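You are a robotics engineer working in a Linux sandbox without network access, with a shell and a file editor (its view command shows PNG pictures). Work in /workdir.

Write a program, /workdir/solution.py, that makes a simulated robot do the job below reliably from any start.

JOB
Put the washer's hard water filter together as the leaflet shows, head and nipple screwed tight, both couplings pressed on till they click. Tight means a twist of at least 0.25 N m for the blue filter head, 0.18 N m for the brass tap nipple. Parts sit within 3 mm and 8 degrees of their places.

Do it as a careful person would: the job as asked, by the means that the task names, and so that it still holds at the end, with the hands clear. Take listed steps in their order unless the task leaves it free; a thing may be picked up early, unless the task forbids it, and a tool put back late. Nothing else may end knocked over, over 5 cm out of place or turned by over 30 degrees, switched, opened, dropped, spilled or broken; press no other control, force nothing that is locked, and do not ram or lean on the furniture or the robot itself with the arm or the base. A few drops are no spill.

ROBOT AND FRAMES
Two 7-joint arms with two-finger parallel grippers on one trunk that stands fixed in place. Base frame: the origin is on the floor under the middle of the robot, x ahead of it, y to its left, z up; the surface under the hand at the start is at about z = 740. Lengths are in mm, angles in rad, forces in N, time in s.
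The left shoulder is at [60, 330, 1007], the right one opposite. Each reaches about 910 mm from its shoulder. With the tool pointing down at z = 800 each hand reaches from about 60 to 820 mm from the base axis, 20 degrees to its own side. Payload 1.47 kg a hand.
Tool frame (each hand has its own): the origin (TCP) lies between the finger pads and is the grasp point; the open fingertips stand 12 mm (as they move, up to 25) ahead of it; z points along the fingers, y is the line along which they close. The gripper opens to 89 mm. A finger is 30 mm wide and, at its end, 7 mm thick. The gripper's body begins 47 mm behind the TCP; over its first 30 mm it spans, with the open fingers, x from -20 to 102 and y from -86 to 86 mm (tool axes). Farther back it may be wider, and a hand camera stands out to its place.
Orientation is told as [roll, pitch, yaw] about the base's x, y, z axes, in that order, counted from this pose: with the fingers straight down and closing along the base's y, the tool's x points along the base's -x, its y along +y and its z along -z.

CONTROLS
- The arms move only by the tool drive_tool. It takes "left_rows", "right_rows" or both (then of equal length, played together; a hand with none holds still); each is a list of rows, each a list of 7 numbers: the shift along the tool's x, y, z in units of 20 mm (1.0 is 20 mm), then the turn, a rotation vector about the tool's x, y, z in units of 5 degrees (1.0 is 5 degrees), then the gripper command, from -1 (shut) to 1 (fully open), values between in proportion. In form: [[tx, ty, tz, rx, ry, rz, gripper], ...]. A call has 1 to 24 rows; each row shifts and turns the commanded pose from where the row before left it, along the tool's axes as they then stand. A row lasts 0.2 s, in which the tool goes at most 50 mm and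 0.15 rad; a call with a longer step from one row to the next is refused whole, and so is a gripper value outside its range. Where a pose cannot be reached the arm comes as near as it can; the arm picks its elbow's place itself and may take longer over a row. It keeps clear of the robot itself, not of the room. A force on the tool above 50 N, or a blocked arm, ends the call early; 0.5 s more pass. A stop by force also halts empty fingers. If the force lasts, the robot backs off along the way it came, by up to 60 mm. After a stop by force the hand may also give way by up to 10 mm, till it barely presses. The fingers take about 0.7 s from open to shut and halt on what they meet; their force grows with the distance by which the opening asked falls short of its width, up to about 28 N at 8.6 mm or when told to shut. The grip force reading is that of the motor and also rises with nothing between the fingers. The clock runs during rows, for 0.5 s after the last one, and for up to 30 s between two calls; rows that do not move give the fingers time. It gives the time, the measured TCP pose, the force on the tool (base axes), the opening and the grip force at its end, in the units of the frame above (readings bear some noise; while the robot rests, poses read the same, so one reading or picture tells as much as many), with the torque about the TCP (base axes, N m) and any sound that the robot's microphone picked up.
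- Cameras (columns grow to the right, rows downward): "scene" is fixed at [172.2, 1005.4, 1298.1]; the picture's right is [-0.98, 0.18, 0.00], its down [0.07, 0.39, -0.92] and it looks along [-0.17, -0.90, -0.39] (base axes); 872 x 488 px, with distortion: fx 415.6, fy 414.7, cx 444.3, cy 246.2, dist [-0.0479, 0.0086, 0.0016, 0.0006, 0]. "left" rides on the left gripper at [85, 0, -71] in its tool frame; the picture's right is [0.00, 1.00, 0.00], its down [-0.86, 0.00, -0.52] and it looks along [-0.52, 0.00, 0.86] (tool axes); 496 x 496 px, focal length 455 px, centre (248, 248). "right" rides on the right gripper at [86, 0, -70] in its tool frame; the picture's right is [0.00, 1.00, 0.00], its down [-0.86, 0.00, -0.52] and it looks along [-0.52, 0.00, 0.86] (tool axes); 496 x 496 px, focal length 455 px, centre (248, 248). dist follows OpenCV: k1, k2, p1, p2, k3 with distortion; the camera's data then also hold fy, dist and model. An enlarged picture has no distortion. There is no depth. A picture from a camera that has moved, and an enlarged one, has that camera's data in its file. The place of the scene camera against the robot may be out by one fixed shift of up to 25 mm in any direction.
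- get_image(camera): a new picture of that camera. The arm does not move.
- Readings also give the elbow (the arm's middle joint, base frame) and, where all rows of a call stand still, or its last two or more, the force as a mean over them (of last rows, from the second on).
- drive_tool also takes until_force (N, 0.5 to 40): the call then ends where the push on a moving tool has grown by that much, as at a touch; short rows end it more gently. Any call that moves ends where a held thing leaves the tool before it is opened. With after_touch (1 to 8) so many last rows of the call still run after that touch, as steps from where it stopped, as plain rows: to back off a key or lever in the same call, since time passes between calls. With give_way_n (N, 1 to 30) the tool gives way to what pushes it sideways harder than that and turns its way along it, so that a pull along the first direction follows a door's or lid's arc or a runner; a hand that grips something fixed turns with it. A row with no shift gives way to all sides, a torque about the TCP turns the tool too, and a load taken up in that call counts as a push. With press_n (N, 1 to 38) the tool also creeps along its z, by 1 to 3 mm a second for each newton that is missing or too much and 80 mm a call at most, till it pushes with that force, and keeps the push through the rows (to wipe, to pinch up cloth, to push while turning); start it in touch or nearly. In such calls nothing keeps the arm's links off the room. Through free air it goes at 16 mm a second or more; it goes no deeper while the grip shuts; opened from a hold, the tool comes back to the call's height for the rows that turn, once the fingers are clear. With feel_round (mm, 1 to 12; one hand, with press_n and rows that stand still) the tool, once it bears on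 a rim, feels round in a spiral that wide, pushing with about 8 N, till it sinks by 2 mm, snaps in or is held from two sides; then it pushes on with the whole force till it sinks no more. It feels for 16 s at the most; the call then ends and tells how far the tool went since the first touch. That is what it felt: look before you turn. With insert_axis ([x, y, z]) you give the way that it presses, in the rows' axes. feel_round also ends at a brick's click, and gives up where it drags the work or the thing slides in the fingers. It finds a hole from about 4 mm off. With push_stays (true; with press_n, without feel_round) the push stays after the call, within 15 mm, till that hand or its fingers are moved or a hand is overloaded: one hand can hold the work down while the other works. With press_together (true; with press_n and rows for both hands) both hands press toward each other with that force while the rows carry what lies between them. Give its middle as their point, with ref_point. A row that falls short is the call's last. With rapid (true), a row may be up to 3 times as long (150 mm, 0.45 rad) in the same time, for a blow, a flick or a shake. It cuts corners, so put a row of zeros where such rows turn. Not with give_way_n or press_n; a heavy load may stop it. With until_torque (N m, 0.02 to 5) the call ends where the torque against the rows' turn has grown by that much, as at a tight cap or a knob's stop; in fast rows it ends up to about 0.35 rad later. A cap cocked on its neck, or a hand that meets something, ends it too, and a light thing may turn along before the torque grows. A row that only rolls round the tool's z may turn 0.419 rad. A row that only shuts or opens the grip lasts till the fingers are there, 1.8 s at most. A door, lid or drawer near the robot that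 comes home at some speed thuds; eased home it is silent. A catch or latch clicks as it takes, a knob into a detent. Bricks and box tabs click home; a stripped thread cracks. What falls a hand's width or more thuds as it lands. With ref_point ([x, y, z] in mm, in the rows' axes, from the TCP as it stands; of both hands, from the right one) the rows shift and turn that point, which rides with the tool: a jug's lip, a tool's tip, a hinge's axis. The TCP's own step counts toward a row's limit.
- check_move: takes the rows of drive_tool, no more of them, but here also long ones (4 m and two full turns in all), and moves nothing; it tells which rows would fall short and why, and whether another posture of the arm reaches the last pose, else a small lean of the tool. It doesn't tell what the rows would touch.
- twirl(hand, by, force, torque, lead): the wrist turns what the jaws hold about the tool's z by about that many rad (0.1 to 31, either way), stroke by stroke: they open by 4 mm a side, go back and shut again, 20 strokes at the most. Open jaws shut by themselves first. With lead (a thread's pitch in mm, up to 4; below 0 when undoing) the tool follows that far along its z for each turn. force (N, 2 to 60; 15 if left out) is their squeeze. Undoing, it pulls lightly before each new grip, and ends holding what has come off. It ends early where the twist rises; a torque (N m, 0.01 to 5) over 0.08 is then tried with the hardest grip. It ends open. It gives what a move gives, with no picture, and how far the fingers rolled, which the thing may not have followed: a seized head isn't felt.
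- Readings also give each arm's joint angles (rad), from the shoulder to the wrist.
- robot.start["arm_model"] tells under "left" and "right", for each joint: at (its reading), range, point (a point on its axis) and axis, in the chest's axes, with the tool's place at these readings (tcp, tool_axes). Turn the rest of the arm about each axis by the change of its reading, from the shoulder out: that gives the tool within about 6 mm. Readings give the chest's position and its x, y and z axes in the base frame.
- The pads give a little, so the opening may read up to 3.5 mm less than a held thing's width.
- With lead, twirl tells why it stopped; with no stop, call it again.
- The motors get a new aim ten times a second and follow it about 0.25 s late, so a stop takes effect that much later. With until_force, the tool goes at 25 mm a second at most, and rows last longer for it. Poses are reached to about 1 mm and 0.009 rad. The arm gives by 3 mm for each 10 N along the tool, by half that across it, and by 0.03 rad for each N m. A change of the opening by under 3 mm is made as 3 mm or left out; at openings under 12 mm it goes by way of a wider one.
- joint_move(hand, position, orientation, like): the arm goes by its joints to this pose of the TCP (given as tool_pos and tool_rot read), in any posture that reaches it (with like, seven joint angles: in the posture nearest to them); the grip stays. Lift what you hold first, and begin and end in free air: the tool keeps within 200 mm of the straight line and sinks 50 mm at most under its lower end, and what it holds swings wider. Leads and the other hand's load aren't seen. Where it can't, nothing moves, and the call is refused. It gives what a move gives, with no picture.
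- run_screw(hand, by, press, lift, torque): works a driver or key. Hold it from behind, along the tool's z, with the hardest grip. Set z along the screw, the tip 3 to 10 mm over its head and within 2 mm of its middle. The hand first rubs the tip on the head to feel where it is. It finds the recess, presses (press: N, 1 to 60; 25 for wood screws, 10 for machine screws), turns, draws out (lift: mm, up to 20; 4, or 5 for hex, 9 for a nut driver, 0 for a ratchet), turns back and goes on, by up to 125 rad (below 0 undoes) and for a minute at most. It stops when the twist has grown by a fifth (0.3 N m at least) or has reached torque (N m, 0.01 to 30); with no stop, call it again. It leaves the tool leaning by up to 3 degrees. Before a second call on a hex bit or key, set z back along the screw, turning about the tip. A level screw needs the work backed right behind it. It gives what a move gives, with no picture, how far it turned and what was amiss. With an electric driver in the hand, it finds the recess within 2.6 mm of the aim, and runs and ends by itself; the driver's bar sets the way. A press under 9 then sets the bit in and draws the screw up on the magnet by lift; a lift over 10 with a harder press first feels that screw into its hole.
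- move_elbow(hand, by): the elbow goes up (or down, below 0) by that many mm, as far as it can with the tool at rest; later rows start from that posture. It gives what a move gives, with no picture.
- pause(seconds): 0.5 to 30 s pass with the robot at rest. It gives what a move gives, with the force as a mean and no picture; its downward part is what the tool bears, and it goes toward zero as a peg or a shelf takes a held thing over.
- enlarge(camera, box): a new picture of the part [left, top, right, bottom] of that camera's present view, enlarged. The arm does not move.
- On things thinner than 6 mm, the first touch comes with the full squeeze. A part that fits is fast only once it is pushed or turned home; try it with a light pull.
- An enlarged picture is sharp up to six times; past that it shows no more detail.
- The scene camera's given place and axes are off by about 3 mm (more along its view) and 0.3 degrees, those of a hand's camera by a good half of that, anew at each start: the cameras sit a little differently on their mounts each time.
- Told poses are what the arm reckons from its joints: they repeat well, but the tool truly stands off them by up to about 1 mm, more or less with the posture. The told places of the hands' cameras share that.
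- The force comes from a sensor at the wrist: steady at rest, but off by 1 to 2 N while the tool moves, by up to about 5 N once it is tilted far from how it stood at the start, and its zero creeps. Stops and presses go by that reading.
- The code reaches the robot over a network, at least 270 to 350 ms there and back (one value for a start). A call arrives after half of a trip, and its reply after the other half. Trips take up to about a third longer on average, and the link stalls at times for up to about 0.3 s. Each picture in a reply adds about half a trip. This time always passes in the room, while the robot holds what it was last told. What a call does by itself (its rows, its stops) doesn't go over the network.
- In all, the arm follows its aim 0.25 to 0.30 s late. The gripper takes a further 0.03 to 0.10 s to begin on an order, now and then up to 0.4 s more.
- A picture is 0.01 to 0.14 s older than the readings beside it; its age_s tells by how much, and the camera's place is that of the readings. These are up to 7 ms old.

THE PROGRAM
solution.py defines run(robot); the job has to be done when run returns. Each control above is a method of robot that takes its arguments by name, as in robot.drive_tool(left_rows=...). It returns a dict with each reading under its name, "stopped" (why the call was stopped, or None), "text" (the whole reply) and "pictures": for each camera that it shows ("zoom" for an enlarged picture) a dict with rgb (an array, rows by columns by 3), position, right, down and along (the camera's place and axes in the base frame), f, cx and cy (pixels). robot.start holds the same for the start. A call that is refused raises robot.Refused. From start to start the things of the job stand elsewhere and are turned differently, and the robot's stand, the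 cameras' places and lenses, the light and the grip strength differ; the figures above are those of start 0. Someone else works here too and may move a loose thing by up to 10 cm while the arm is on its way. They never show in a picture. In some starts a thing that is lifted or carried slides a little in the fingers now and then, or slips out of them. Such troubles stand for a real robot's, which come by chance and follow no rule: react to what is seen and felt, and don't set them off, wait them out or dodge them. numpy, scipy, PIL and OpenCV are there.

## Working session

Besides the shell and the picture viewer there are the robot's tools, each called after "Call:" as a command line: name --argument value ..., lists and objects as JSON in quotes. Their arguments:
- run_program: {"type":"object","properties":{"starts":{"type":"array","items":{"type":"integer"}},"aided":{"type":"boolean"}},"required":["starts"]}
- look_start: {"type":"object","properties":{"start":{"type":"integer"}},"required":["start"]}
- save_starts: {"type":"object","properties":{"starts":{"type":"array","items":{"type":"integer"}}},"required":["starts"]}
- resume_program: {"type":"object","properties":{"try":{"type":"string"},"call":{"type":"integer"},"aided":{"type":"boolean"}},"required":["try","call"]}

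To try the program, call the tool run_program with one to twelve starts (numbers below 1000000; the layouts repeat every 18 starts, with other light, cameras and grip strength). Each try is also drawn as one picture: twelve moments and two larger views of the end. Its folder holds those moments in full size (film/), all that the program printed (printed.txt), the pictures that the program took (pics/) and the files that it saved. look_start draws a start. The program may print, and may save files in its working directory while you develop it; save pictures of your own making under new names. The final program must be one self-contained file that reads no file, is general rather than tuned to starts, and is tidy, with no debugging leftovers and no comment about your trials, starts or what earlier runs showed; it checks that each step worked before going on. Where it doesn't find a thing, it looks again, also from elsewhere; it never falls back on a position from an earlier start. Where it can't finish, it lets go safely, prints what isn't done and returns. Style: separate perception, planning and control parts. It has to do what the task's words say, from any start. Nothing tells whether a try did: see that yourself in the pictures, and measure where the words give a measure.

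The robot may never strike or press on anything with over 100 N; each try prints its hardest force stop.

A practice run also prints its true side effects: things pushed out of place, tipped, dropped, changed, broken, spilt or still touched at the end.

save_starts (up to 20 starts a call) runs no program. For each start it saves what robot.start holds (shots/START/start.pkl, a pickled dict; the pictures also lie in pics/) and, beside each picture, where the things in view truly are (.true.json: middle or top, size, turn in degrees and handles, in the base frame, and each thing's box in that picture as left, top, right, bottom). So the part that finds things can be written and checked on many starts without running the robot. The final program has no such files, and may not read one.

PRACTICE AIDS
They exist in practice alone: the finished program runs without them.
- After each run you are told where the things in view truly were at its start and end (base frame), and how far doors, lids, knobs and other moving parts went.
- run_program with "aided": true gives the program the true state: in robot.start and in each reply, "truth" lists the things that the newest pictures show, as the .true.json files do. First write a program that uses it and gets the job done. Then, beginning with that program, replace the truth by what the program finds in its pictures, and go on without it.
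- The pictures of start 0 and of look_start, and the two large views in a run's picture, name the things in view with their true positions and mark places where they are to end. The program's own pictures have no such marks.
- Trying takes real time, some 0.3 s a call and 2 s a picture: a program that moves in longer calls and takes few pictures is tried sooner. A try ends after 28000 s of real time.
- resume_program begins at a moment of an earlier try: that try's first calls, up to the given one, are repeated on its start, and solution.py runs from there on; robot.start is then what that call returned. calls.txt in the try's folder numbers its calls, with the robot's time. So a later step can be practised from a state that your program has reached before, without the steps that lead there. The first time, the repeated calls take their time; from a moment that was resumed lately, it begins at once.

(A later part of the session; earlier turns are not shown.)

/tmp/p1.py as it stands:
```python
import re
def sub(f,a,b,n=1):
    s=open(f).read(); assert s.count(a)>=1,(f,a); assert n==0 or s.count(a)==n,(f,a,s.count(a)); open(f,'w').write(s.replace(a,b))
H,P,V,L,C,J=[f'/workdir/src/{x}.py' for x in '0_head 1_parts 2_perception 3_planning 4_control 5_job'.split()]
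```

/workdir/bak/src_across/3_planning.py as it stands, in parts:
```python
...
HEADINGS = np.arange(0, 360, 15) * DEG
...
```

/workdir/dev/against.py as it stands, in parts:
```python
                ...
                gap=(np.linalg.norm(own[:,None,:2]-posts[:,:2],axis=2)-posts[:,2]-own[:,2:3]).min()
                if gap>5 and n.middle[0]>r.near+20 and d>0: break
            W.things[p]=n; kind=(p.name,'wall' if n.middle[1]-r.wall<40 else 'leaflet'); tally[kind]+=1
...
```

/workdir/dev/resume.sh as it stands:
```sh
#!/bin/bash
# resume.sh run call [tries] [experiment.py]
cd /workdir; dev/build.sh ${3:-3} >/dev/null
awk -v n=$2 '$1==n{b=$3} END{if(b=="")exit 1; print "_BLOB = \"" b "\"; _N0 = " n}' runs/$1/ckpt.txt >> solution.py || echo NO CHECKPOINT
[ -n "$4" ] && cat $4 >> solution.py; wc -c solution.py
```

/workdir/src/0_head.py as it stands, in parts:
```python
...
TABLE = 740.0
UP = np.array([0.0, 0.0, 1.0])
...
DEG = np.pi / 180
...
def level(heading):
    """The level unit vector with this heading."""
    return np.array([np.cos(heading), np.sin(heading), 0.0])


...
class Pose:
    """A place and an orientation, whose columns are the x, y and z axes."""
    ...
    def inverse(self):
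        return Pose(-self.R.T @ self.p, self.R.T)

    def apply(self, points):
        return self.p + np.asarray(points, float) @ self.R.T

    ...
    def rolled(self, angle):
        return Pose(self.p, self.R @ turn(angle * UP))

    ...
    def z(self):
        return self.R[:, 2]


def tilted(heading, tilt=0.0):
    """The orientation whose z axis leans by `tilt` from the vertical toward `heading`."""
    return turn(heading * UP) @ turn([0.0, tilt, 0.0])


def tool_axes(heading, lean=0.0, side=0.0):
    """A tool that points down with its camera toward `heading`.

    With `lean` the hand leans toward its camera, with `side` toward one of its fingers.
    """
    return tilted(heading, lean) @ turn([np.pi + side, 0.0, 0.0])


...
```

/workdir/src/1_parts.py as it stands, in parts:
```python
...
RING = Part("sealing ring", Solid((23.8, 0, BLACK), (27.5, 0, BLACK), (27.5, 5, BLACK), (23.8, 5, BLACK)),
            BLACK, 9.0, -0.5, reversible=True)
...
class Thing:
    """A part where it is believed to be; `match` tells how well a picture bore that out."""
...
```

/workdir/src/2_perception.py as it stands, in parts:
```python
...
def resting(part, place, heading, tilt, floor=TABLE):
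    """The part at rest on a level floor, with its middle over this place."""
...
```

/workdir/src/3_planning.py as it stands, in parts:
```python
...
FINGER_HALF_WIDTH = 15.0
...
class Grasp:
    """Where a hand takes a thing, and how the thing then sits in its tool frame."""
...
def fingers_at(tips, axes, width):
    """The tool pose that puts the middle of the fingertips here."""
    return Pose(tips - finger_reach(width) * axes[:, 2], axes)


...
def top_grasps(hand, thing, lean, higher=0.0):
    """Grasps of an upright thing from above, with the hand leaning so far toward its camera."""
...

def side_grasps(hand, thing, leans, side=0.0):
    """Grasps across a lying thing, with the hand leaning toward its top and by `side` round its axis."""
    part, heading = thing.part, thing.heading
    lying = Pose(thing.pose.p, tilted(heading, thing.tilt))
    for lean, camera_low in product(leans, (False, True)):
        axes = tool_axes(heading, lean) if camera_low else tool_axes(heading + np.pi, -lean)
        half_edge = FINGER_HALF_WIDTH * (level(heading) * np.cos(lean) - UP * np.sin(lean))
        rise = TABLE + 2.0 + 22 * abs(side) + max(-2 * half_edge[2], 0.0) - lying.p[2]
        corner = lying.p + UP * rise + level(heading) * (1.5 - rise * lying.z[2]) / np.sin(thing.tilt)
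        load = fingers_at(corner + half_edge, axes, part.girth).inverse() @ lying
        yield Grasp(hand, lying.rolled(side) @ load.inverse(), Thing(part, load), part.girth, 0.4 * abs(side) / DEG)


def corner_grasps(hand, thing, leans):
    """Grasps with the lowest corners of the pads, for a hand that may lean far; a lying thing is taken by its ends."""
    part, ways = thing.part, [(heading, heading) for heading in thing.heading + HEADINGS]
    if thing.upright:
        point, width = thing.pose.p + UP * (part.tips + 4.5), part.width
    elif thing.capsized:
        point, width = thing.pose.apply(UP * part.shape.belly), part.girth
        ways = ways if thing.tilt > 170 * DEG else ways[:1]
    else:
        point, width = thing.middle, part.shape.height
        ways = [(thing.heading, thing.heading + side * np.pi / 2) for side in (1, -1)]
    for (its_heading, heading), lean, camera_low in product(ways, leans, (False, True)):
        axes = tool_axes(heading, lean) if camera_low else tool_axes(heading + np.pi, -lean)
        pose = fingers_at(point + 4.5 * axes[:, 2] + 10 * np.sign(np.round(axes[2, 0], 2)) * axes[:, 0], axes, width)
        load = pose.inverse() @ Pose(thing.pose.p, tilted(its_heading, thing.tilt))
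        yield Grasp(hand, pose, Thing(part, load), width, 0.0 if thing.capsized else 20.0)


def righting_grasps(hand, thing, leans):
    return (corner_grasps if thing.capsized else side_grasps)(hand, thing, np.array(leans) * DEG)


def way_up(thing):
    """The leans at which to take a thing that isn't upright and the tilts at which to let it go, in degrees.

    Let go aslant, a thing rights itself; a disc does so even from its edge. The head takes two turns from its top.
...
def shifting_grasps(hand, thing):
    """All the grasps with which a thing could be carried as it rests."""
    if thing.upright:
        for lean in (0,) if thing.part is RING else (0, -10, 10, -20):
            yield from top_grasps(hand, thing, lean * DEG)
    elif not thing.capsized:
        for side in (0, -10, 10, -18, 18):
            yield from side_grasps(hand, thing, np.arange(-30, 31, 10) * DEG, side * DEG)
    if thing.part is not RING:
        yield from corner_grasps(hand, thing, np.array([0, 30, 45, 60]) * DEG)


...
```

```bash
cd /workdir; cat > /tmp/p9.py <<'E'
exec(open('/tmp/p1.py').read())
s=open(L).read()
a=s.index('def corner_grasps'); b=s.index('def righting_grasps')
new='''def corner_grasps(hand, thing, leans):
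    """Grasps with the corners of the pads, for a hand that may lean far; a lying thing is taken by its ends."""
    part, ways = thing.part, [(heading, heading) for heading in thing.heading + HEADINGS]
    places, leeway = (1,), 0.0  # where across the pads the thing may sit, and how far up they may give way to the table
    if thing.upright:
        point, width = thing.pose.p + UP * (part.tips + 4.5), part.width
    elif thing.capsized:
        point, width = thing.pose.apply(UP * part.shape.belly), part.girth
        ways = ways if thing.tilt > 170 * DEG else ways[:1]
    else:
        point, width = thing.middle, part.shape.height
        ways = [(thing.heading, thing.heading + side * np.pi / 2) for side in (1, -1)]
        places, leeway = ((1, 0, -1, -1.7), 10.0) if part.reversible else ((1, 0, -1), 1.0)
    for (its_heading, heading), lean, camera_low, place in product(ways, leans, (False, True), places):
        axes = tool_axes(heading, lean) if camera_low else tool_axes(heading + np.pi, -lean)
        upward = axes[:, 0] * (-1 if camera_low else 1)
        tips = point + 4.5 * axes[:, 2] + 10 * place * (lean > 0 or len(places) > 1) * upward
        sunk = TABLE + 1 - (tips - FINGER_HALF_WIDTH * upward)[2]
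        if place == 1 or sunk < leeway:
            pose = fingers_at(tips + UP * np.clip(sunk, 0, leeway), axes, width)
            load = pose.inverse() @ Pose(thing.pose.p, tilted(its_heading, thing.tilt))
            yield Grasp(hand, pose, Thing(part, load), width, 0.0 if thing.capsized else 20.0 + 2 * abs(place))


'''
open(L,'w').write(s[:a]+new+s[b:])
sub(L,'np.array([0, 30, 45, 60]) * DEG','np.array([0, 30, 45, 60] if thing.upright else [0, 10, 20, 30, 45, 60]) * DEG')
E
cp src/3_planning.py /tmp/3_before.py; python3 /tmp/p9.py; sed -i 's/if gap>5 and n.middle\[0\]>r.near+20 and d>0: break/if gap>5 and n.middle[0]>r.near+20 and d>0 and n.middle[0]<830: break/' dev/against.py
(python3 dev/against.py "range(0,9)" 1 3 > /tmp/ag1.txt 2>&1 & python3 dev/against.py "range(9,18)" 1 3 > /tmp/ag2.txt 2>&1; wait); tail -n 45 /tmp/ag1.txt; tail -n 45 /tmp/ag2.txt
```

```text
0 screen washer at [ 747. -198.  748.] t112 h-68 wall 400 near 465 back 3 gap 188 holds False
0 tap nipple at [ 729. -259.  754.] t92 h-35 wall 338 near 447 back 11 gap 201 holds True
1 tap nipple at [ 582. -479.  754.] t92 h25 wall 19 near 304 back 1418 gap 138 holds True
2 orange cartridge at [ 766. -239.  758.] t90 h-140 wall 254 near 439 back 14 gap 35 holds True
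2 screen washer at [763.  73. 748.] t112 h63 wall 565 near 435 back 2 gap 103 holds False
2 grey coupling at [ 765. -103.  752.] t100 h-78 wall 389 near 437 back 5 gap 175 holds False
3 screen washer at [ 543. -484.  748.] t112 h-121 wall 8 near 265 back 1457 gap 100 holds True
3 yellow coupling at [ 572. -480.  752.] t100 h-171 wall 13 near 294 back 1428 gap 83 holds True
4 tap nipple at [ 625. -573.  754.] t92 h-122 wall 20 near 192 back 1375 gap 394 holds True
4 yellow coupling at [ 688. -577.  752.] t100 h175 wall 15 near 256 back 1312 gap 420 holds True
5 white cartridge at [818.  21. 758.] t90 h60 wall 513 near 391 back 21 gap 5 holds True
5 orange cartridge at [ 664. -471.  758.] t90 h14 wall 22 near 237 back 1336 gap 24 holds True
6 white cartridge at [ 780. -183.  758.] t90 h-141 wall 360 near 403 back 17 gap 25 holds True
6 screen washer at [ 778. -265.  748.] t112 h3 wall 277 near 400 back 2 gap 82 holds False
6 grey coupling at [ 795. -155.  752.] t100 h66 wall 388 near 417 back 10 gap 134 holds True
8 screen washer at [ 467. -483.  748.] t112 h-156 wall 9 near 84 back 1533 gap 152 holds True
8 tap nipple at [ 823. -156.  754.] t92 h-134 wall 336 near 440 back 12 gap 61 holds True
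('grey coupling', 'leaflet') 2 / 7
('grey coupling', 'wall') 0 / 2
('orange cartridge', 'leaflet') 1 / 16
('orange cartridge', 'wall') 1 / 11
('screen washer', 'leaflet') 3 / 4
('screen washer', 'wall') 2 / 5
('tap nipple', 'leaflet') 2 / 7
('tap nipple', 'wall') 2 / 2
('white cartridge', 'leaflet') 2 / 15
('white cartridge', 'wall') 0 / 12
('yellow coupling', 'leaflet') 0 / 7
('yellow coupling', 'wall') 2 / 2
62s
9 screen washer at [ 544. -488.  748.] t112 h-48 wall 9 near 267 back 1456 gap 287 holds True
10 orange cartridge at [ 529. -470.  758.] t90 h-167 wall 22 near 196 back 1471 gap 9 holds True
10 orange cartridge at [ 767. -353.  758.] t90 h-132 wall 139 near 434 back 13 gap 128 holds True
10 grey coupling at [ 805. -473.  752.] t100 h-142 wall 20 near 472 back 1195 gap 432 holds True
11 grey coupling at [ 660. -327.  752.] t100 h78 wall 215 near 427 back 5 gap 269 holds False
12 screen washer at [717. -83. 748.] t112 h-35 wall 510 near 389 back 3 gap 107 holds False
13 white cartridge at [750. 112. 758.] t90 h62 wall 655 near 472 back 1250 gap 175 holds True
14 screen washer at [728. 115. 748.] t112 h-72 wall 607 near 450 back 2 gap 53 holds False
14 tap nipple at [ 629. -469.  754.] t92 h61 wall 23 near 352 back 1371 gap 258 holds True
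14 grey coupling at [720.  60. 752.] t100 h75 wall 552 near 443 back 5 gap 42 holds False
15 screen washer at [772. -14. 748.] t112 h-76 wall 484 near 444 back 3 gap 78 holds False
15 tap nipple at [ 485. -482.  754.] t92 h-160 wall 16 near 158 back 1515 gap 130 holds True
17 screen washer at [ 391. -485.  748.] t112 h-113 wall 8 near 114 back 1609 gap 201 holds True
17 yellow coupling at [ 776. -478.  752.] t100 h-21 wall 15 near 499 back 1224 gap 382 holds True
17 grey coupling at [ 672. -177.  752.] t100 h-130 wall 315 near 395 back 18 gap 172 holds True
('grey coupling', 'leaflet') 3 / 8
('grey coupling', 'wall') 1 / 1
('orange cartridge', 'leaflet') 1 / 18
('orange cartridge', 'wall') 1 / 9
('screen washer', 'leaflet') 3 / 7
('screen washer', 'wall') 2 / 2
('tap nipple', 'leaflet') 0 / 7
('tap nipple', 'wall') 2 / 2
('white cartridge', 'leaflet') 1 / 23
('white cartridge', 'wall') 0 / 4
('yellow coupling', 'leaflet') 0 / 8
('yellow coupling', 'wall') 1 / 1
49s
```

```bash
cd /workdir; cp /tmp/3_before.py src/3_planning.py; cat > /tmp/p9.py <<'E'
exec(open('/tmp/p1.py').read())
s=open(L).read()
a=s.index('def side_grasps'); b=s.index('def righting_grasps')
new='''def leaning_tools(heading, leans):
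    """For each lean toward the heading, the tool with its camera on the high side and on the low side."""
    for lean in leans:
        yield lean, tool_axes(heading + np.pi, -lean)
        yield lean, tool_axes(heading, lean)


def up_the_pads(heading, lean):
    """The way along a leaning fingertip's edge from its low corner to its high one."""
    return UP * np.sin(lean) - level(heading) * np.cos(lean)


def side_grasps(hand, thing, leans, side=0.0):
    """Grasps across a lying thing, with the hand leaning toward its top and by `side` round its axis."""
    part, heading = thing.part, thing.heading
    lying = Pose(thing.pose.p, tilted(heading, thing.tilt))
    for lean, axes in leaning_tools(heading, leans):
        half_edge = -FINGER_HALF_WIDTH * up_the_pads(heading, lean)
        rise = TABLE + 2.0 + 22 * abs(side) + max(-2 * half_edge[2], 0.0) - lying.p[2]
        corner = lying.p + UP * rise + level(heading) * (1.5 - rise * lying.z[2]) / np.sin(thing.tilt)
        load = fingers_at(corner + half_edge, axes, part.girth).inverse() @ lying
        yield Grasp(hand, lying.rolled(side) @ load.inverse(), Thing(part, load), part.girth, 0.4 * abs(side) / DEG)


def end_grasps(hand, thing, leans):
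    """Grasps of a lying thing by its ends, anywhere across the pads; a cartridge may be taken off its axis."""
    part, lying = thing.part, Pose(thing.pose.p, tilted(thing.heading, thing.tilt))
    places, leeway = ((10, 0, -10, -17), 10.0) if part.reversible else ((10, 0, -10), 1.0)
    for heading, place in product(thing.heading + np.array([90, -90]) * DEG, places):
        for lean, axes in leaning_tools(heading, leans):
            tips = thing.middle + 4.5 * axes[:, 2] + place * up_the_pads(heading, lean)
            rise = max(TABLE + 1 + FINGER_HALF_WIDTH * np.sin(lean) - tips[2], 0.0)
            if rise < leeway:
                pose = fingers_at(tips + UP * rise, axes, part.shape.height)
                yield Grasp(hand, pose, Thing(part, pose.inverse() @ lying), part.shape.height, 20.0 + 0.2 * abs(place))


def corner_grasps(hand, thing, leans):
    """Grasps of an upright or capsized thing with the lowest corners of the pads, for a hand that may lean far."""
    part, headings = thing.part, thing.heading + HEADINGS
    if thing.upright:
        point, width, cost = thing.pose.p + UP * (part.tips + 4.5), part.width, 20.0
    else:
        point, width, cost = thing.pose.apply(UP * part.shape.belly), part.girth, 0.0
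        headings = headings if thing.tilt > 170 * DEG else headings[:1]
    for heading in headings:
        for lean, axes in leaning_tools(heading, leans):
            pose = fingers_at(point + 4.5 * axes[:, 2] + 10 * (lean > 0) * up_the_pads(heading, lean), axes, width)
            load = pose.inverse() @ Pose(thing.pose.p, tilted(heading, thing.tilt))
            yield Grasp(hand, pose, Thing(part, load), width, cost)


'''
open(L,'w').write(s[:a]+new+s[b:])
sub(L,'''    if thing.upright:
        for lean in (0,) if thing.part is RING else (0, -10, 10, -20):
            yield from top_grasps(hand, thing, lean * DEG)
    elif not thing.capsized:
        for side in (0, -10, 10, -18, 18):
            yield from side_grasps(hand, thing, np.arange(-30, 31, 10) * DEG, side * DEG)
    if thing.part is not RING:
''','''    if thing.upright:
        for lean in (0,) if thing.part is RING else (0, -10, 10, -20):
            yield from top_grasps(hand, thing, lean * DEG)
    if not (thing.upright or thing.capsized):
        for side in (0, -10, 10, -18, 18):
            yield from side_grasps(hand, thing, np.arange(-30, 31, 10) * DEG, side * DEG)
        yield from end_grasps(hand, thing, np.array([0, 10, 20, 30, 45, 60]) * DEG)
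    elif thing.part is not RING:
''')
E
python3 /tmp/p9.py
cat > /tmp/same.py <<'E'
import glob,os
os.chdir('/tmp')
def load(pl):
    g={'__name__':'m'}
    import types,sys
    m=types.ModuleType('m'+str(len(pl))); sys.modules[m.__name__]=m
    for f in sorted(glob.glob('/workdir/src/[0-5]_*.py')):
        exec(compile(open(pl if '3_' in f else f).read(),f,'exec'),m.__dict__)
    return m
A,B=load('/tmp/3_before.py'),load('/workdir/src/3_planning.py')
import numpy as np
for name,tilt,fn in (('DIVIDER',180,'corner_grasps'),('HEAD',132,'corner_grasps'),('WASHER',0,'corner_grasps'),('NIPPLE',92,'side_grasps')):
    out=[]
    for M in (A,B):
        t=M.resting(getattr(M,name),np.array([500,0,740.]),1.0,tilt*M.DEG)
        out.append(np.array([np.r_[g.pose.p,g.pose.R.ravel(),g.load.pose.p,g.load.pose.R.ravel(),g.cost,g.width] for g in getattr(M,fn)(None,t,np.array([-10*(fn[0]=='s'),0,30,60])*M.DEG)]))
    print(name,out[0].shape,np.abs(out[0]-out[1]).max())
E
python3 /tmp/same.py
(python3 dev/against.py "range(0,9)" 1 3 > /tmp/ag1.txt 2>&1 & python3 dev/against.py "range(9,18)" 1 3 > /tmp/ag2.txt 2>&1; wait); grep cartridge /tmp/ag1.txt /tmp/ag2.txt; dev/resume.sh 051_start273 141 12
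```

```text
DIVIDER (192, 26) 5.684341886080802e-14
HEAD (8, 26) 1.7763568394002505e-15
WASHER (192, 26) 5.684341886080802e-14
NIPPLE (8, 26) 0.0
/tmp/ag1.txt:2 orange cartridge at [ 766. -239.  758.] t90 h-140 wall 254 near 439 back 14 gap 35 holds True
/tmp/ag1.txt:5 white cartridge at [818.  21. 758.] t90 h60 wall 513 near 391 back 21 gap 5 holds True
/tmp/ag1.txt:5 orange cartridge at [ 664. -471.  758.] t90 h14 wall 22 near 237 back 1336 gap 24 holds True
/tmp/ag1.txt:6 white cartridge at [ 780. -183.  758.] t90 h-141 wall 360 near 403 back 17 gap 25 holds True
/tmp/ag1.txt:('orange cartridge', 'leaflet') 1 / 16
/tmp/ag1.txt:('orange cartridge', 'wall') 1 / 11
/tmp/ag1.txt:('white cartridge', 'leaflet') 2 / 15
/tmp/ag1.txt:('white cartridge', 'wall') 0 / 12
/tmp/ag2.txt:10 orange cartridge at [ 529. -470.  758.] t90 h-167 wall 22 near 196 back 1471 gap 9 holds True
/tmp/ag2.txt:10 orange cartridge at [ 767. -353.  758.] t90 h-132 wall 139 near 434 back 13 gap 128 holds True
/tmp/ag2.txt:13 white cartridge at [750. 112. 758.] t90 h62 wall 655 near 472 back 1250 gap 175 holds True
/tmp/ag2.txt:('orange cartridge', 'leaflet') 1 / 18
/tmp/ag2.txt:('orange cartridge', 'wall') 1 / 9
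/tmp/ag2.txt:('white cartridge', 'leaflet') 1 / 23
/tmp/ag2.txt:('white cartridge', 'wall') 0 / 4
130161 solution.py
```

Call:
resume_program --try "051_start273" --call 141 --aided true

```text
start 273: the program ran to its end; ended at 1105 s after 355 calls; force stops 0; side effects: none; picture: runs/052_start273/film.png
truly, at the start (base frame, mm): clear filter bowl middle [427.0, -189.0, 791.0], turned 178.0 degrees; steel strainer middle [597.0, -159.0, 746.0], turned -6.0 degrees; white pleated cartridge middle [421.0, 139.0, 758.0], turned 92.0 degrees; green divider middle [458.0, 62.0, 746.0], turned -132.0 degrees; orange descaler cartridge middle [541.0, 236.0, 753.0], turned -10.0 degrees; black sealing ring middle [571.0, 31.0, 755.0], turned -74.0 degrees; red screen washer middle [475.0, -271.0, 747.0], turned -19.0 degrees; blue filter head middle [404.0, -81.0, 755.0], turned -97.0 degrees; brass tap nipple middle [616.0, -211.0, 754.0], turned 177.0 degrees; yellow hose coupling middle [438.0, -383.0, 752.0], turned 170.0 degrees; grey hose coupling middle [586.0, -359.0, 752.0], turned -152.0 degrees; wooden ring rest middle [571.0, 31.0, 746.0], turned -74.0 degrees
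truly, at the end (base frame, mm): clear filter bowl middle [412.0, -190.0, 791.0], turned 56.0 degrees; steel strainer middle [401.0, -206.0, 758.0], turned 3.0 degrees; white pleated cartridge middle [401.0, -206.0, 782.0], turned 89.0 degrees; green divider middle [400.0, -206.0, 806.0], turned -138.0 degrees; orange descaler cartridge middle [400.0, -206.0, 825.0], turned -94.0 degrees; black sealing ring middle [400.0, -206.0, 828.0], turned -75.0 degrees; blue filter head middle [401.0, -206.0, 846.0], turned -113.0 degrees; brass tap nipple middle [401.0, -206.0, 872.0], turned 41.0 degrees; yellow hose coupling middle [401.0, -206.0, 898.0], turned -79.0 degrees; grey hose coupling middle [432.0, -160.0, 775.0], turned -167.0 degrees
Trying again: the orange cartridge has slipped.
The filter is put together.
```

```bash
cd /workdir; cat runs/051_start272/printed.txt; n=$(grep -n "SEAT.*sealing" runs/051_start272/log.txt | head -1 | cut -d: -f1); sed -n "$((n-12)),$((n+62))p" runs/051_start272/log.txt | cut -c1-200
```

```text
Trying again: the sealing ring sat askew.
The filter is put together.
 143  277.0   paint p48 orange 0.75
 143  277.0 PEER orange cartridge (True, False) ([438.0, 122.0, 825.0], 0)
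 143  277.0 FIT sealing ring
 143  277.0 STATION_BOWL
 143  277.0 TAKE left sealing ring cost 0.2
 144  280.2     L rows1 g19 [442.1, 129.0, 934.9] h60 l3 F [0.0, -0.6, -0.1] T [0.1, 0.02, 0.01] o 19.2 
 145  282.6     L joint [608.2, 53.0, 851.9] h-0 l0 dq0.02 F [0.4, -0.6, -0.1] T [0.09, 0.07, 0.01] o 19.2 
 146  282.6   recheck p49 sealing ring m0.77 at [609.1  76.9 755.5] tilt 0.0 h-0 moved [ 1.1  0.3 -0. ] err [-0.9 -0.1  0.5] true tilt 0
 147  284.4     L rows1 g19 [608.9, 53.7, 837.2] h-0 l0 F [0.6, -0.7, 0.4] T [0.1, 0.1, 0.01] o 19.2 
 148  288.2     L rows10 g19 f5 [609.9, 53.5, 777.8] h-0 l0 F [-0.1, -0.3, 1.9] T [0.09, 0.09, 0.02] o 19.2 
 149  290.1     L rows1 g5 [609.7, 53.6, 777.8] h-0 l0 F [0.3, -0.6, 0.2] T [0.11, 0.07, 0.01] o 8.0 
 150  291.6     L rows3 g5 [609.1, 53.8, 804.7] h-0 l0 F [0.3, -0.2, 0.1] T [0.04, 0.06, 0.0] o 8.0 
 150  291.6 SEAT left sealing ring
 151  293.8     L joint [437.8, 99.1, 929.2] h0 l0 dq0.06 F [0.3, -0.6, -0.1] T [0.09, 0.05, 0.0] o 8.0 
 152  293.8   fit_landmark p50 rod m0.87 at [437.8 122.4 840.3] tilt 0.0 h76 moved [-0.1  0.1 -0. ] err [-1.   0.7  0. ] true tilt 0 yaw 75.0
 153  293.8   fit_in_hand p51 sealing ring m0.54 at [437.3 123.1 906.8] tilt 0.3 h0 moved [0. 0. 0.] err [ 0.3  1.1 -0.2] true tilt 1
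 154  297.9     L rows5 g5 f6 [438.0, 109.4, 881.8] h0 l12 F [0.3, -0.8, -0.4] T [0.11, 0.04, 0.0] o 8.0 
 155  299.0     L rows1 g5 [437.9, 109.2, 882.1] h0 l12 F [0.3, -0.5, -0.3] T [0.07, 0.05, 0.0] o 8.0 
 156  301.5     L rows8 g5 f3.5 [438.1, 109.2, 872.9] h0 l12 F [0.3, -0.3, 0.0] T [0.04, 0.05, 0.0] o 8.0 
 157  303.6     L rows6 g5 [438.6, 102.0, 873.4] h0 l12 F [0.5, 0.5, 0.5] T [0.11, 0.02, 0.0] o 8.0 
 158  306.5     L rows10 g5 f3.5 [438.7, 98.3, 867.2] h0 l4 F [0.1, -0.6, 0.6] T [0.1, 0.08, 0.0] o 8.0 stopped in row 10 
 159  307.8     L rows1 g20 [438.7, 98.2, 867.2] h0 l3 F [0.2, -0.5, -0.2] T [0.08, 0.04, 0.0] o 19.6 
 160  310.1     L rows7 g20 [438.0, 102.5, 941.6] h0 l3 F [0.4, -0.6, 0.0] T [0.09, 0.08, 0.0] o 19.6 
 160  310.1 INSPECT sealing ring
 161  311.9     L rows1 g89 [437.9, 102.2, 941.3] h0 l3 F [0.4, -0.5, -0.1] T [0.08, 0.07, 0.0] o 88.8 
 162  314.5     L joint [391.5, 219.1, 932.5] h116 l24 dq0.01 F [0.1, -0.8, -0.5] T [0.1, 0.01, 0.01] o 88.8 
 163  314.5   recheck p52 filter bowl m0.65 at [437.3 120.4 791. ] tilt 0.0 h75 moved [-0.5 -1.9  0. ] err [-0.8  1.5  0. ] true tilt 0 yaw 73.0
 164  314.5   fit_ring p53 sealing ring m0.71 at [437.4 119.8 837.4] tilt 16.9 h91 moved [ 0.1 -0.6  8.9] err [-0.6 -0.2 -0.6] true tilt 17
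 164  314.5 SMOOTH_DOWN sealing ring sealing ring@[437.4 119.8 837.4] t17 h91
 165  318.2     L rows1 g49 [391.3, 219.1, 932.9] h115 l24 F [0.1, -0.3, -0.1] T [0.06, 0.02, 0.0] o 48.8 
 166  320.8     L joint [437.3, 120.3, 929.9] h-0 l0 dq0.08 F [0.2, -0.4, -0.1] T [0.07, 0.03, 0.01] o 48.8 
 167  320.8   fit_landmark p54 rod m0.88 at [437.5 119.4 840.3] tilt 0.0 h75 moved [ 0.2 -1.  -0. ] err [-0.6  0.5  0. ] true tilt 0 yaw 73.0
 168  324.5     L rows6 g49 f6 [437.3, 119.6, 874.7] h-0 l0 F [0.1, -0.2, -0.2] T [0.04, 0.02, 0.01] o 48.8 
 169  325.6     L rows1 g49 [437.4, 118.4, 875.0] h-0 l0 F [0.4, -0.3, -0.1] T [0.05, 0.07, 0.01] o 48.8 
 170  329.6     L rows16 g49 f12 [437.7, 118.8, 857.4] h-0 l0 F [-0.8, -0.3, 4.2] T [0.19, 0.03, 0.02] o 49.2 
 171  331.9     L rows7 g49 [437.1, 119.5, 930.4] h-0 l0 F [0.3, -0.4, -0.1] T [0.07, 0.05, 0.0] o 48.8 
 171  331.9 INSPECT sealing ring
 172  333.5     L rows1 g89 [437.1, 119.4, 930.3] h-0 l0 F [0.3, -0.6, 0.2] T [0.1, 0.06, 0.0] o 88.8 
 173  337.1     L joint [331.9, 100.5, 933.1] h-170 l24 dq0.02 F [-0.1, -0.4, -0.3] T [0.09, 0.01, 0.03] o 88.8 
 174  337.1   recheck p55 filter bowl m0.67 at [437.8 120.5 791. ] tilt 0.0 h74 moved [ 0.3  1.1 -0. ] err [-0.4 -0.4  0. ] true tilt 0 yaw 73.0
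 175  337.1   fit_ring p56 sealing ring m0.77 at [437.5 121.2 837.3] tilt 18.2 h134 moved [-0.3  0.6  8.8] err [-0.5  0.2  0.3] true tilt 18
 175  337.1 TAKE_OFF sealing ring sealing ring@[437.5 121.2 837.3] t18 h134
 176  340.7     L rows1 g21 [332.1, 100.9, 933.1] h-170 l24 F [0.2, -0.4, -0.5] T [0.1, 0.03, 0.03] o 20.8 
 177  342.4     L joint [449.2, 102.5, 942.2] h-150 l0 dq0.02 F [0.5, -0.4, -0.2] T [0.06, 0.07, 0.01] o 20.8 
 178  343.8     R pause [280.3, -365.2, 1080.1] h80 l0 F [-0.6, -0.3, 0.4] T [0.03, -0.09, 0.0] o 88.8 
 179  344.9     L rows1 g21 [449.1, 101.7, 928.2] h-150 l0 F [0.1, -0.4, -0.2] T [0.06, 0.03, 0.0] o 20.8 
 180  348.8     L rows10 g21 f5 [448.5, 101.8, 867.8] h-150 l0 F [0.1, -0.3, 0.0] T [0.05, 0.01, 0.01] o 20.8 
 181  350.1     L rows1 g5 [448.5, 101.7, 867.9] h-150 l0 F [0.3, -0.5, 0.1] T [0.06, 0.04, 0.01] o 8.4 
 182  351.6     L rows3 g5 [448.1, 101.8, 874.5] h-150 l0 F [0.2, -0.5, -0.5] T [0.07, 0.04, 0.0] o 8.4 
 183  352.9     R pause [280.3, -365.2, 1080.1] h80 l0 F [-0.6, -0.3, 0.4] T [0.03, -0.09, 0.0] o 88.8 
 184  354.9     L rows5 g5 [448.8, 102.0, 915.5] h-150 l0 F [0.1, -0.5, -0.3] T [0.08, 0.02, 0.0] o 8.4 
 185  354.9   fit_in_hand p57 sealing ring m0.60 at [437.4 121.2 884.8] tilt 18.1 h134 moved [0. 0. 0.] err [-0.6  0.2 -0.2] true tilt 17
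 185  354.9 SET_DOWN left sealing ring@[660.  180.  742.5] t0 h-90
 186  358.8     L joint [631.1, 217.3, 874.6] h-14 l18 dq0.01 F [0.1, -0.3, -0.3] T [0.03, 0.01, 0.0] o 8.4 
 187  360.2     L joint [667.3, 210.1, 792.0] h-14 l18 dq0.01 F [0.2, -0.5, -0.2] T [0.07, 0.02, 0.0] o 8.4 
 188  363.2     L rows13 g5 f3.5 [666.9, 209.8, 766.4] h-14 l18 F [-0.4, -0.1, 0.7] T [0.02, 0.02, 0.0] o 8.4 stopped in row 10 
 189  364.5     L rows1 g18 [667.2, 209.8, 767.2] h-14 l18 F [0.9, -1.4, 1.9] T [0.04, 0.05, 0.0] o 18.4 
 190  366.8     L rows7 g18 [671.0, 233.0, 838.2] h-14 l18 F [0.2, 0.0, -0.3] T [0.0, 0.03, -0.01] o 18.4 
 190  366.8 TROUBLE Trouble the sealing ring sat askew
 190  366.8 MAKE_SAFE
 191  368.1     L rows1 g30 [671.0, 233.1, 837.8] h-14 l18 F [0.3, -0.2, -0.5] T [0.01, 0.05, -0.02] o 30.4 
 192  371.2     L rows6 g30 f15 [673.5, 250.3, 889.7] h-14 l18 F [0.3, -0.4, -0.2] T [0.05, 0.04, -0.02] o 30.4 
 192  371.2 FIT sealing ring
 192  371.2 STATION_BOWL
 192  371.2 TAKE left sealing ring cost 0.7
 193  372.7     L rows1 g19 [673.3, 249.8, 890.0] h-14 l18 F [0.1, -0.4, -0.2] T [0.06, 0.01, -0.01] o 18.4 
 194  374.9     L joint [666.2, 157.1, 839.8] h15 l0 dq0.01 F [0.1, -0.6, -0.4] T [0.09, 0.03, 0.0] o 18.4 
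 195  374.9   recheck p58 sealing ring m0.85 at [659.6 180.4 742.5] tilt 0.0 h-0 moved [-0.4  0.4  0. ] err [-0.4  0.4  0.5] true tilt 0
 196  376.8     L rows1 g19 [666.0, 158.3, 824.6] h15 l0 F [0.0, -0.5, -0.5] T [0.08, 0.01, 0.0] o 18.4 
 197  380.7     L rows10 g19 f5 [665.7, 157.5, 765.0] h15 l0 F [-0.2, -0.5, 1.5] T [0.12, 0.02, 0.02] o 18.4 
 198  382.2     L rows1 g5 [665.7, 157.6, 764.7] h15 l0 F [0.5, -0.4, 0.6] T [0.07, 0.03, 0.01] o 8.0 
 199  383.7     L rows3 g5 [664.9, 157.9, 792.3] h15 l0 F [-0.2, -0.6, -0.3] T [0.1, -0.02, 0.0] o 8.0 
 199  383.7 SEAT left sealing ring
 200  385.8     L joint [443.0, 97.5, 928.2] h14 l0 dq0.08 F [0.3, -0.8, -0.4] T [0.13, 0.05, 0.0] o 8.0 
 201  385.8   fit_landmark p59 rod m0.86 at [437.4 119.8 840.3] tilt 0.0 h74 moved [-0.4 -0.7 -0. ] err [-0.1  0.1  0. ] true tilt 0 yaw 74.0
```

```bash
cd /workdir; cp -r src bak/src_052; sed -n 1,275p src/2_perception.py
```

```text
# =====================================================================================
# Perception
# =====================================================================================

WOOD_COLOUR = np.array([180.0, 160.0, 131.0])
USUAL_BRIGHTNESS = 128.0  # of the wood in a picture
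EDGE_BINS = 8
SURE_MATCH, GOOD_MATCH, FAIR_MATCH, POOR_MATCH = 0.62, 0.5, 0.35, 0.2
CLEARLY_BETTER = 0.07
BY_MATCH = attrgetter("match")


def ramp(value, zero, one):
    return np.clip((value - zero) / (one - zero), 0, 1)


def band(value, low, high, soft):
    return ramp(value, low - soft, low) * ramp(value, high + soft, high)


def paint_maps(rgb):
    """How much each pixel looks like each paint, in a picture balanced on the table's wood."""
    hue, chroma, light = cv2.split(cv2.cvtColor(rgb / np.float32(WOOD_COLOUR[0]), cv2.COLOR_RGB2HSV))
    hue = (hue + 60) % 360 - 60
    neutral = ramp(chroma, 0.21, 0.13)
    bright = ramp(light, 1.15, 1.3) * ramp(chroma, 0.25, 0.35)
    vivid = np.maximum(ramp(chroma, 0.38, 0.52), bright)
    maps = {
        BLUE: band(hue, 190, 225, 20) * ramp(chroma, 0.08, 0.22),
        GREEN: band(hue, 100, 160, 25) * ramp(chroma, 0.08, 0.2),
        RED: band(hue, -15, 9, 8) * ramp(chroma, 0.25, 0.42),
        ORANGE: band(hue, 20, 40, 8) * vivid + 0.8 * band(hue, 48, 52, 8) * bright,
        BRASS: band(hue, 35, 56, 7) * vivid,
        YELLOW: band(hue, 41, 62, 6) * vivid * ramp(light, 0.15, 0.6),
        WHITE: neutral * ramp(light, 0.7, 1.15),
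        STEEL: np.maximum(neutral, ramp(chroma, 0.4, 0.3) * ramp(light, 0.7, 0.45) * 0.7),
        GREY: ramp(chroma, 0.24, 0.14) * band(light, 0.3, 0.8, 0.3),
        BLACK: ramp(light, 0.7, 0.4) * ramp(chroma, 0.42, 0.28),
        WOOD: band(hue, 28, 48, 8) * band(chroma, 0.23, 0.36, 0.07) * band(light, 0.45, 1.4, 0.15),
    }
    return np.clip([maps[paint] for paint in range(len(PAINTS))], 0, 1).astype(np.float32)


def finger_boxes(opening):
    """The corners of boxes round the fingers and their links, in the tool frame."""
    tip, inner = finger_reach(opening), opening / 2
    spans = [((-16, 16), (inner - 0.3, inner + 8), (tip + 1, tip - 12)),
             ((-16, 16), (inner - 0.3, inner + 15), (tip - 10, tip - 38)),
             ((-12, 12), (inner + 3, inner + 45), (tip - 30, -60))]
    return [np.array(list(product(*span))) * [1, side, 1] for span in spans for side in (1, -1)]


def camera_pose(picture):
    axes = np.column_stack([picture["right"], picture["down"], picture["along"]])
    return Pose(np.array(picture["position"], float), Rotation.from_matrix(axes).as_matrix())


class Lens:
    """What has been learnt about one hand's camera: its colour cast and how it truly sits."""

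    PLACE = np.array([85.15, 0.0, -70.15])  # in the tool frame
    MOUNT_SPREAD = np.array([1.5, 1.5, 2.2, 0.003, 0.003, 0.003])

    def __init__(self, picture, tool):
        self.mount = Pose(self.PLACE, tool.R.T @ camera_pose(picture).R)
        self.offsets = []  # of the camera's told places from where the tool's readings put it
        self.focal, self.size = picture["f"], picture["rgb"].shape[0]
        self.centre = np.array([picture["cx"], picture["cy"]])
        self.cast = None
        self.error = np.zeros(6)
        self.calibrated = False

    @staticmethod
    def corrected(camera, error):
        return camera @ Pose(error[:3], turn(error[3:]))

    def pose_in(self, picture, tool):
        """The camera's pose for this picture, brought into line with the tool's readings."""
        told = camera_pose(picture)
        self.offsets.append(told.p - tool.apply(self.PLACE))
        return told.shifted(-np.median(self.offsets, axis=0))

    def box_round(self, tool, point, radius):
        """The part of the camera's view that shows a ball round this point."""
        seen = (tool @ self.mount).inverse().apply(point)
        half = np.clip(self.focal * radius / seen[2], self.size / 12, self.size / 2)
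        x, y = np.clip(self.centre + self.focal * seen[:2] / seen[2], half, self.size - half)
        return [float(v) for v in (x - half, y - half, x + half, y + half)]

    def learn_cast(self, picture):
        """Take the colour cast from a picture whose middle shows mostly table."""
        middle = slice(self.size // 4, 3 * self.size // 4)
        cast = WOOD_COLOUR / np.median(picture["rgb"][middle, middle, :3], axis=(0, 1))
        self.cast = cast / cast[1]

    def calibrate(self, sightings):
        """Find the mounting error that makes views of one point agree; return what is left, in mm."""
        rays = [view.camera.inverse().apply(point) for view, point in sightings]
        height = sightings[0][1][2]

        def misfits(unknowns):
            cameras = [self.corrected(view.told, unknowns[:6]) for view, _ in sightings]
            return np.concatenate([(camera.p + camera.R @ ray * (height - camera.p[2]) / (camera.R @ ray)[2])[:2]
                                   - unknowns[6:] for camera, ray in zip(cameras, rays)])

        best = least_squares(lambda x: np.concatenate([misfits(x) / 0.15, x[:6] / self.MOUNT_SPREAD]),
                             np.concatenate([np.zeros(6), sightings[0][1][:2]]), x_scale="jac").x
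        left_over = float(np.abs(misfits(best)).max())
        if left_over < 0.6:
            self.error, self.calibrated = best[:6], True
        return left_over


class View:
    """One picture of a hand's camera, made ready for matching shapes near `focus`."""

    MARGIN = 90

    def __init__(self, picture, lens, tool, opening, focus):
        self.told = lens.pose_in(picture, tool)
        self.tool = self.told @ lens.mount.inverse()
        self.camera = lens.corrected(self.told, lens.error)
        self.eye = self.camera.p
        self.focal, self.centre = picture["f"], np.array([picture["cx"], picture["cy"]]) - 0.5
        self.scale = self.focal / np.linalg.norm(focus - self.eye)
        rgb = np.asarray(picture["rgb"], np.float32)[..., :3]
        self.clear = np.ones(rgb.shape[:2], np.uint8)
        for box in finger_boxes(opening):
            self.cover(self.tool.apply(box), 0.0 if lens.calibrated else 2.5)
        self.rgb = self._balanced(rgb * lens.cast.astype(np.float32))
        self.shrink = min(1.0, 1.6 / self.scale)

    def _balanced(self, rgb):
        sample = rgb[::4, ::4]
        hue, chroma, light = cv2.split(cv2.cvtColor(sample, cv2.COLOR_RGB2HSV))
        wood = (self.clear[::4, ::4] > 0) & (hue > 25) & (hue < 50) & (chroma > 0.2) & (chroma < 0.4) & (light > 40)
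        trust = ramp(wood.mean(), 0.03, 0.3)
        brightness = USUAL_BRIGHTNESS + (trust * (np.percentile(light[wood], 60) - USUAL_BRIGHTNESS) if trust else 0.0)
        return rgb * np.float32(WOOD_COLOUR[0] / brightness)

    def project(self, points):
        seen = (points - self.eye) @ self.camera.R
        return self.centre + self.focal * seen[..., :2] / np.maximum(seen[..., 2:], 1.0)

    def on_level(self, pixels, z):
        flat = (np.asarray(pixels, float) - self.centre) / self.focal
        rays = np.concatenate([flat, np.ones(flat.shape[:-1] + (1,))], -1) @ self.camera.R.T
        return self.eye + rays * (z - self.eye[2]) / np.minimum(rays[..., 2:], -0.05)

    def cover(self, points, margin=0.0):
        """Leave out the region in which these points lie."""
        points = np.concatenate([points + margin * side * axis for axis in self.camera.R.T[:2] for side in (1, -1)])
        cv2.fillConvexPoly(self.clear, cv2.convexHull(np.round(self.project(points)).astype(np.int32)), 0)

    def shows(self, points):
        pixels = np.round(self.project(points)).astype(int)
        inside = ((pixels >= 2) & (pixels < len(self.clear) - 2)).all(-1)
        pixels = pixels * inside[..., None]
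        return inside & (self.clear[pixels[..., 1], pixels[..., 0]] > 0)

    def _shrunk(self, image):
        return cv2.resize(image, None, fx=self.shrink, fy=self.shrink, interpolation=cv2.INTER_AREA)

    def small(self, points):
        """Where points fall in the reduced maps."""
        return (self.project(points) + 0.5) * self.shrink - 0.5

    @cached_property
    def tone(self):
        return cv2.GaussianBlur(np.sqrt(self.rgb), (0, 0), 1.0)

    @cached_property
    def paints(self):
        return paint_maps(cv2.GaussianBlur(self._shrunk(self.rgb), (0, 0), 0.6))

    @cached_property
    def darkness(self):
        return ramp(self._shrunk(self.rgb)[..., 1], 150, 60)

    @cached_property
    def clear_small(self):
        return self._shrunk(self.clear.astype(np.float32)) > 0.9

    @cached_property
    def evidence(self):
        """Maps of paints and of edges in each direction, framed by a margin that tells nothing."""
        tone = cv2.GaussianBlur(np.sqrt(self._shrunk(self.rgb)), (0, 0), 0.7)
        gx, gy = (cv2.Sobel(tone, cv2.CV_32F, *order) / 8 for order in ((1, 0), (0, 1)))
        slopes = [np.linalg.norm(gx * np.cos(a) + gy * np.sin(a), axis=2) for a in np.arange(EDGE_BINS) * np.pi / EDGE_BINS]
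        whole = np.sqrt((gx ** 2 + gy ** 2).sum(2))
        edges = [cv2.GaussianBlur((slope ** 2 / (whole ** 2 + 0.12)) ** 2, (0, 0), 0.6) for slope in slopes]
        maps = np.where(self.clear_small, np.concatenate([self.paints, edges]), 0.25).astype(np.float32)
        return np.pad(maps, ((0, 0), (self.MARGIN,) * 2, (self.MARGIN,) * 2), constant_values=0.25)

    def edge_normals(self, features):
        pixels = self.project(features.edges)
        return pixels, unit(self.project(features.edges + 0.1 * features.tangents) - pixels)[:, ::-1] * [1, -1]

    def nearest_edges(self, pixels, normals, reach):
        """Distance along each normal to the clearest edge within reach, and its contrast."""
        steps = np.arange(-np.ceil(reach) - 1.5, np.ceil(reach) + 1.6, 0.5)
        line = (pixels[:, None] + normals[:, None] * steps[:, None]).astype(np.float32)
        tones = cv2.remap(self.tone, line[..., 0], line[..., 1], cv2.INTER_LINEAR, borderMode=cv2.BORDER_REPLICATE)
        contrast, steps = np.linalg.norm(tones[:, 4:] - tones[:, :-4], axis=2), steps[2:-2]
        left, middle, right = contrast[:, :-2], contrast[:, 1:-1], contrast[:, 2:]
        peaks = middle * ((middle >= left) & (middle > right))
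        row, best = np.arange(len(pixels)), np.argmax(peaks * np.exp(-(steps[1:-1] / reach) ** 2), 1)
        left, middle, right = left[row, best], middle[row, best], right[row, best]
        offset = np.clip(0.25 * (right - left) / np.maximum(2 * middle - left - right, 1e-6), -0.25, 0.25)
        return steps[1:-1][best] + offset, peaks[row, best]


def match_shifts(view, thing, shifts):
    """How well the thing, moved by each of the shifts, explains the picture (0 to 1)."""
    features = thing.part.shape.features(thing.pose, view.eye)
    if not len(features.faces) or not len(features.edges):
        return np.zeros(len(shifts))
    maps = view.evidence
    size = maps.shape[1]
    moves = np.round(view.small(thing.middle + shifts) - view.small(thing.middle)).astype(int)

    def mean_at(points, layers):
        pixels = np.round(view.small(points)).astype(int) + view.MARGIN
        places = np.clip(pixels + moves[:, None], 0, size - 1)
        return maps.ravel()[(layers * size + places[..., 1]) * size + places[..., 0]].mean(1)

    normals = view.edge_normals(features)[1]
    directions = np.round(np.arctan2(normals[:, 1], normals[:, 0]) * EDGE_BINS / np.pi).astype(int) % EDGE_BINS
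    thin = slice(None, None, 1 + len(normals) // 150)
    outline = mean_at(features.edges[thin], len(PAINTS) + directions[thin])
    paint = mean_at(features.faces, features.paints)
    apart = 1 - mean_at(features.fringe, thing.part.key_paint) if len(features.fringe) else 1.0
    return np.sqrt(outline * paint * apart)


def best_match(view, guesses, reach, step=1.5, axes=np.eye(3)[:2]):
    """The best of the guesses, each tried at all shifts along the axes within reach."""
    offsets = np.arange(-round(reach / step), round(reach / step) + 1) * step
    shifts = np.array(list(product(offsets, repeat=len(axes)))) @ axes
    best = replace(guesses[0], match=0.0)
    for guess in guesses:
        scores = match_shifts(view, guess, shifts)
        if scores.max() > best.match:
            best = Thing(guess.part, guess.pose.shifted(shifts[scores.argmax()]), float(scores.max()))
    return best


def refine(view, thing, freedom, axes=np.eye(3)):
    """Fit the thing's edges to the picture.

    `freedom` gives the expected error of three shifts along `axes` and three turns about them.
    """
    change = np.zeros(6)
    middle, pose = thing.middle, thing.pose
    for reach in (2.5, 1.8, 1.2, 0.8, 0.6, 0.5):
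        features = thing.part.shape.features(pose, view.eye).kept(view.shows)
        if len(features.edges) < 20:
            return replace(thing, match=0.0)
        pixels, normals = view.edge_normals(features)
        distances, contrast = view.nearest_edges(pixels, normals, max(1.5, reach * view.scale))
        motions = list(axes.T) + [np.cross(axis, features.edges - middle) for axis in axes.T]
        slopes = np.column_stack([np.sum((view.project(features.edges + 1e-3 * m) - pixels) * normals, 1) * 1e3
                                  for m in motions])
        spread, step = max(0.7, 0.25 * reach * view.scale), np.zeros(6)
        prior = 1 / np.maximum(freedom, 1e-5) ** 2
        for _ in range(4):
            weights = 0.1 * np.minimum(contrast / 0.8, 1) ** 2 / (spread ** 2 + (distances - slopes @ step) ** 2)
            step = np.linalg.solve(slopes.T * weights @ slopes + np.diag(prior),
                                   slopes.T @ (weights * distances) - prior * change)
        change += step
        rotation = turn(axes @ change[3:])
        pose = Pose(middle + axes @ change[:3] + rotation @ (thing.pose.p - middle), rotation @ thing.pose.R)
    fitted = Thing(thing.part, pose)
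    return replace(fitted, match=float(match_shifts(view, fitted, np.zeros((1, 3)))[0]))
```

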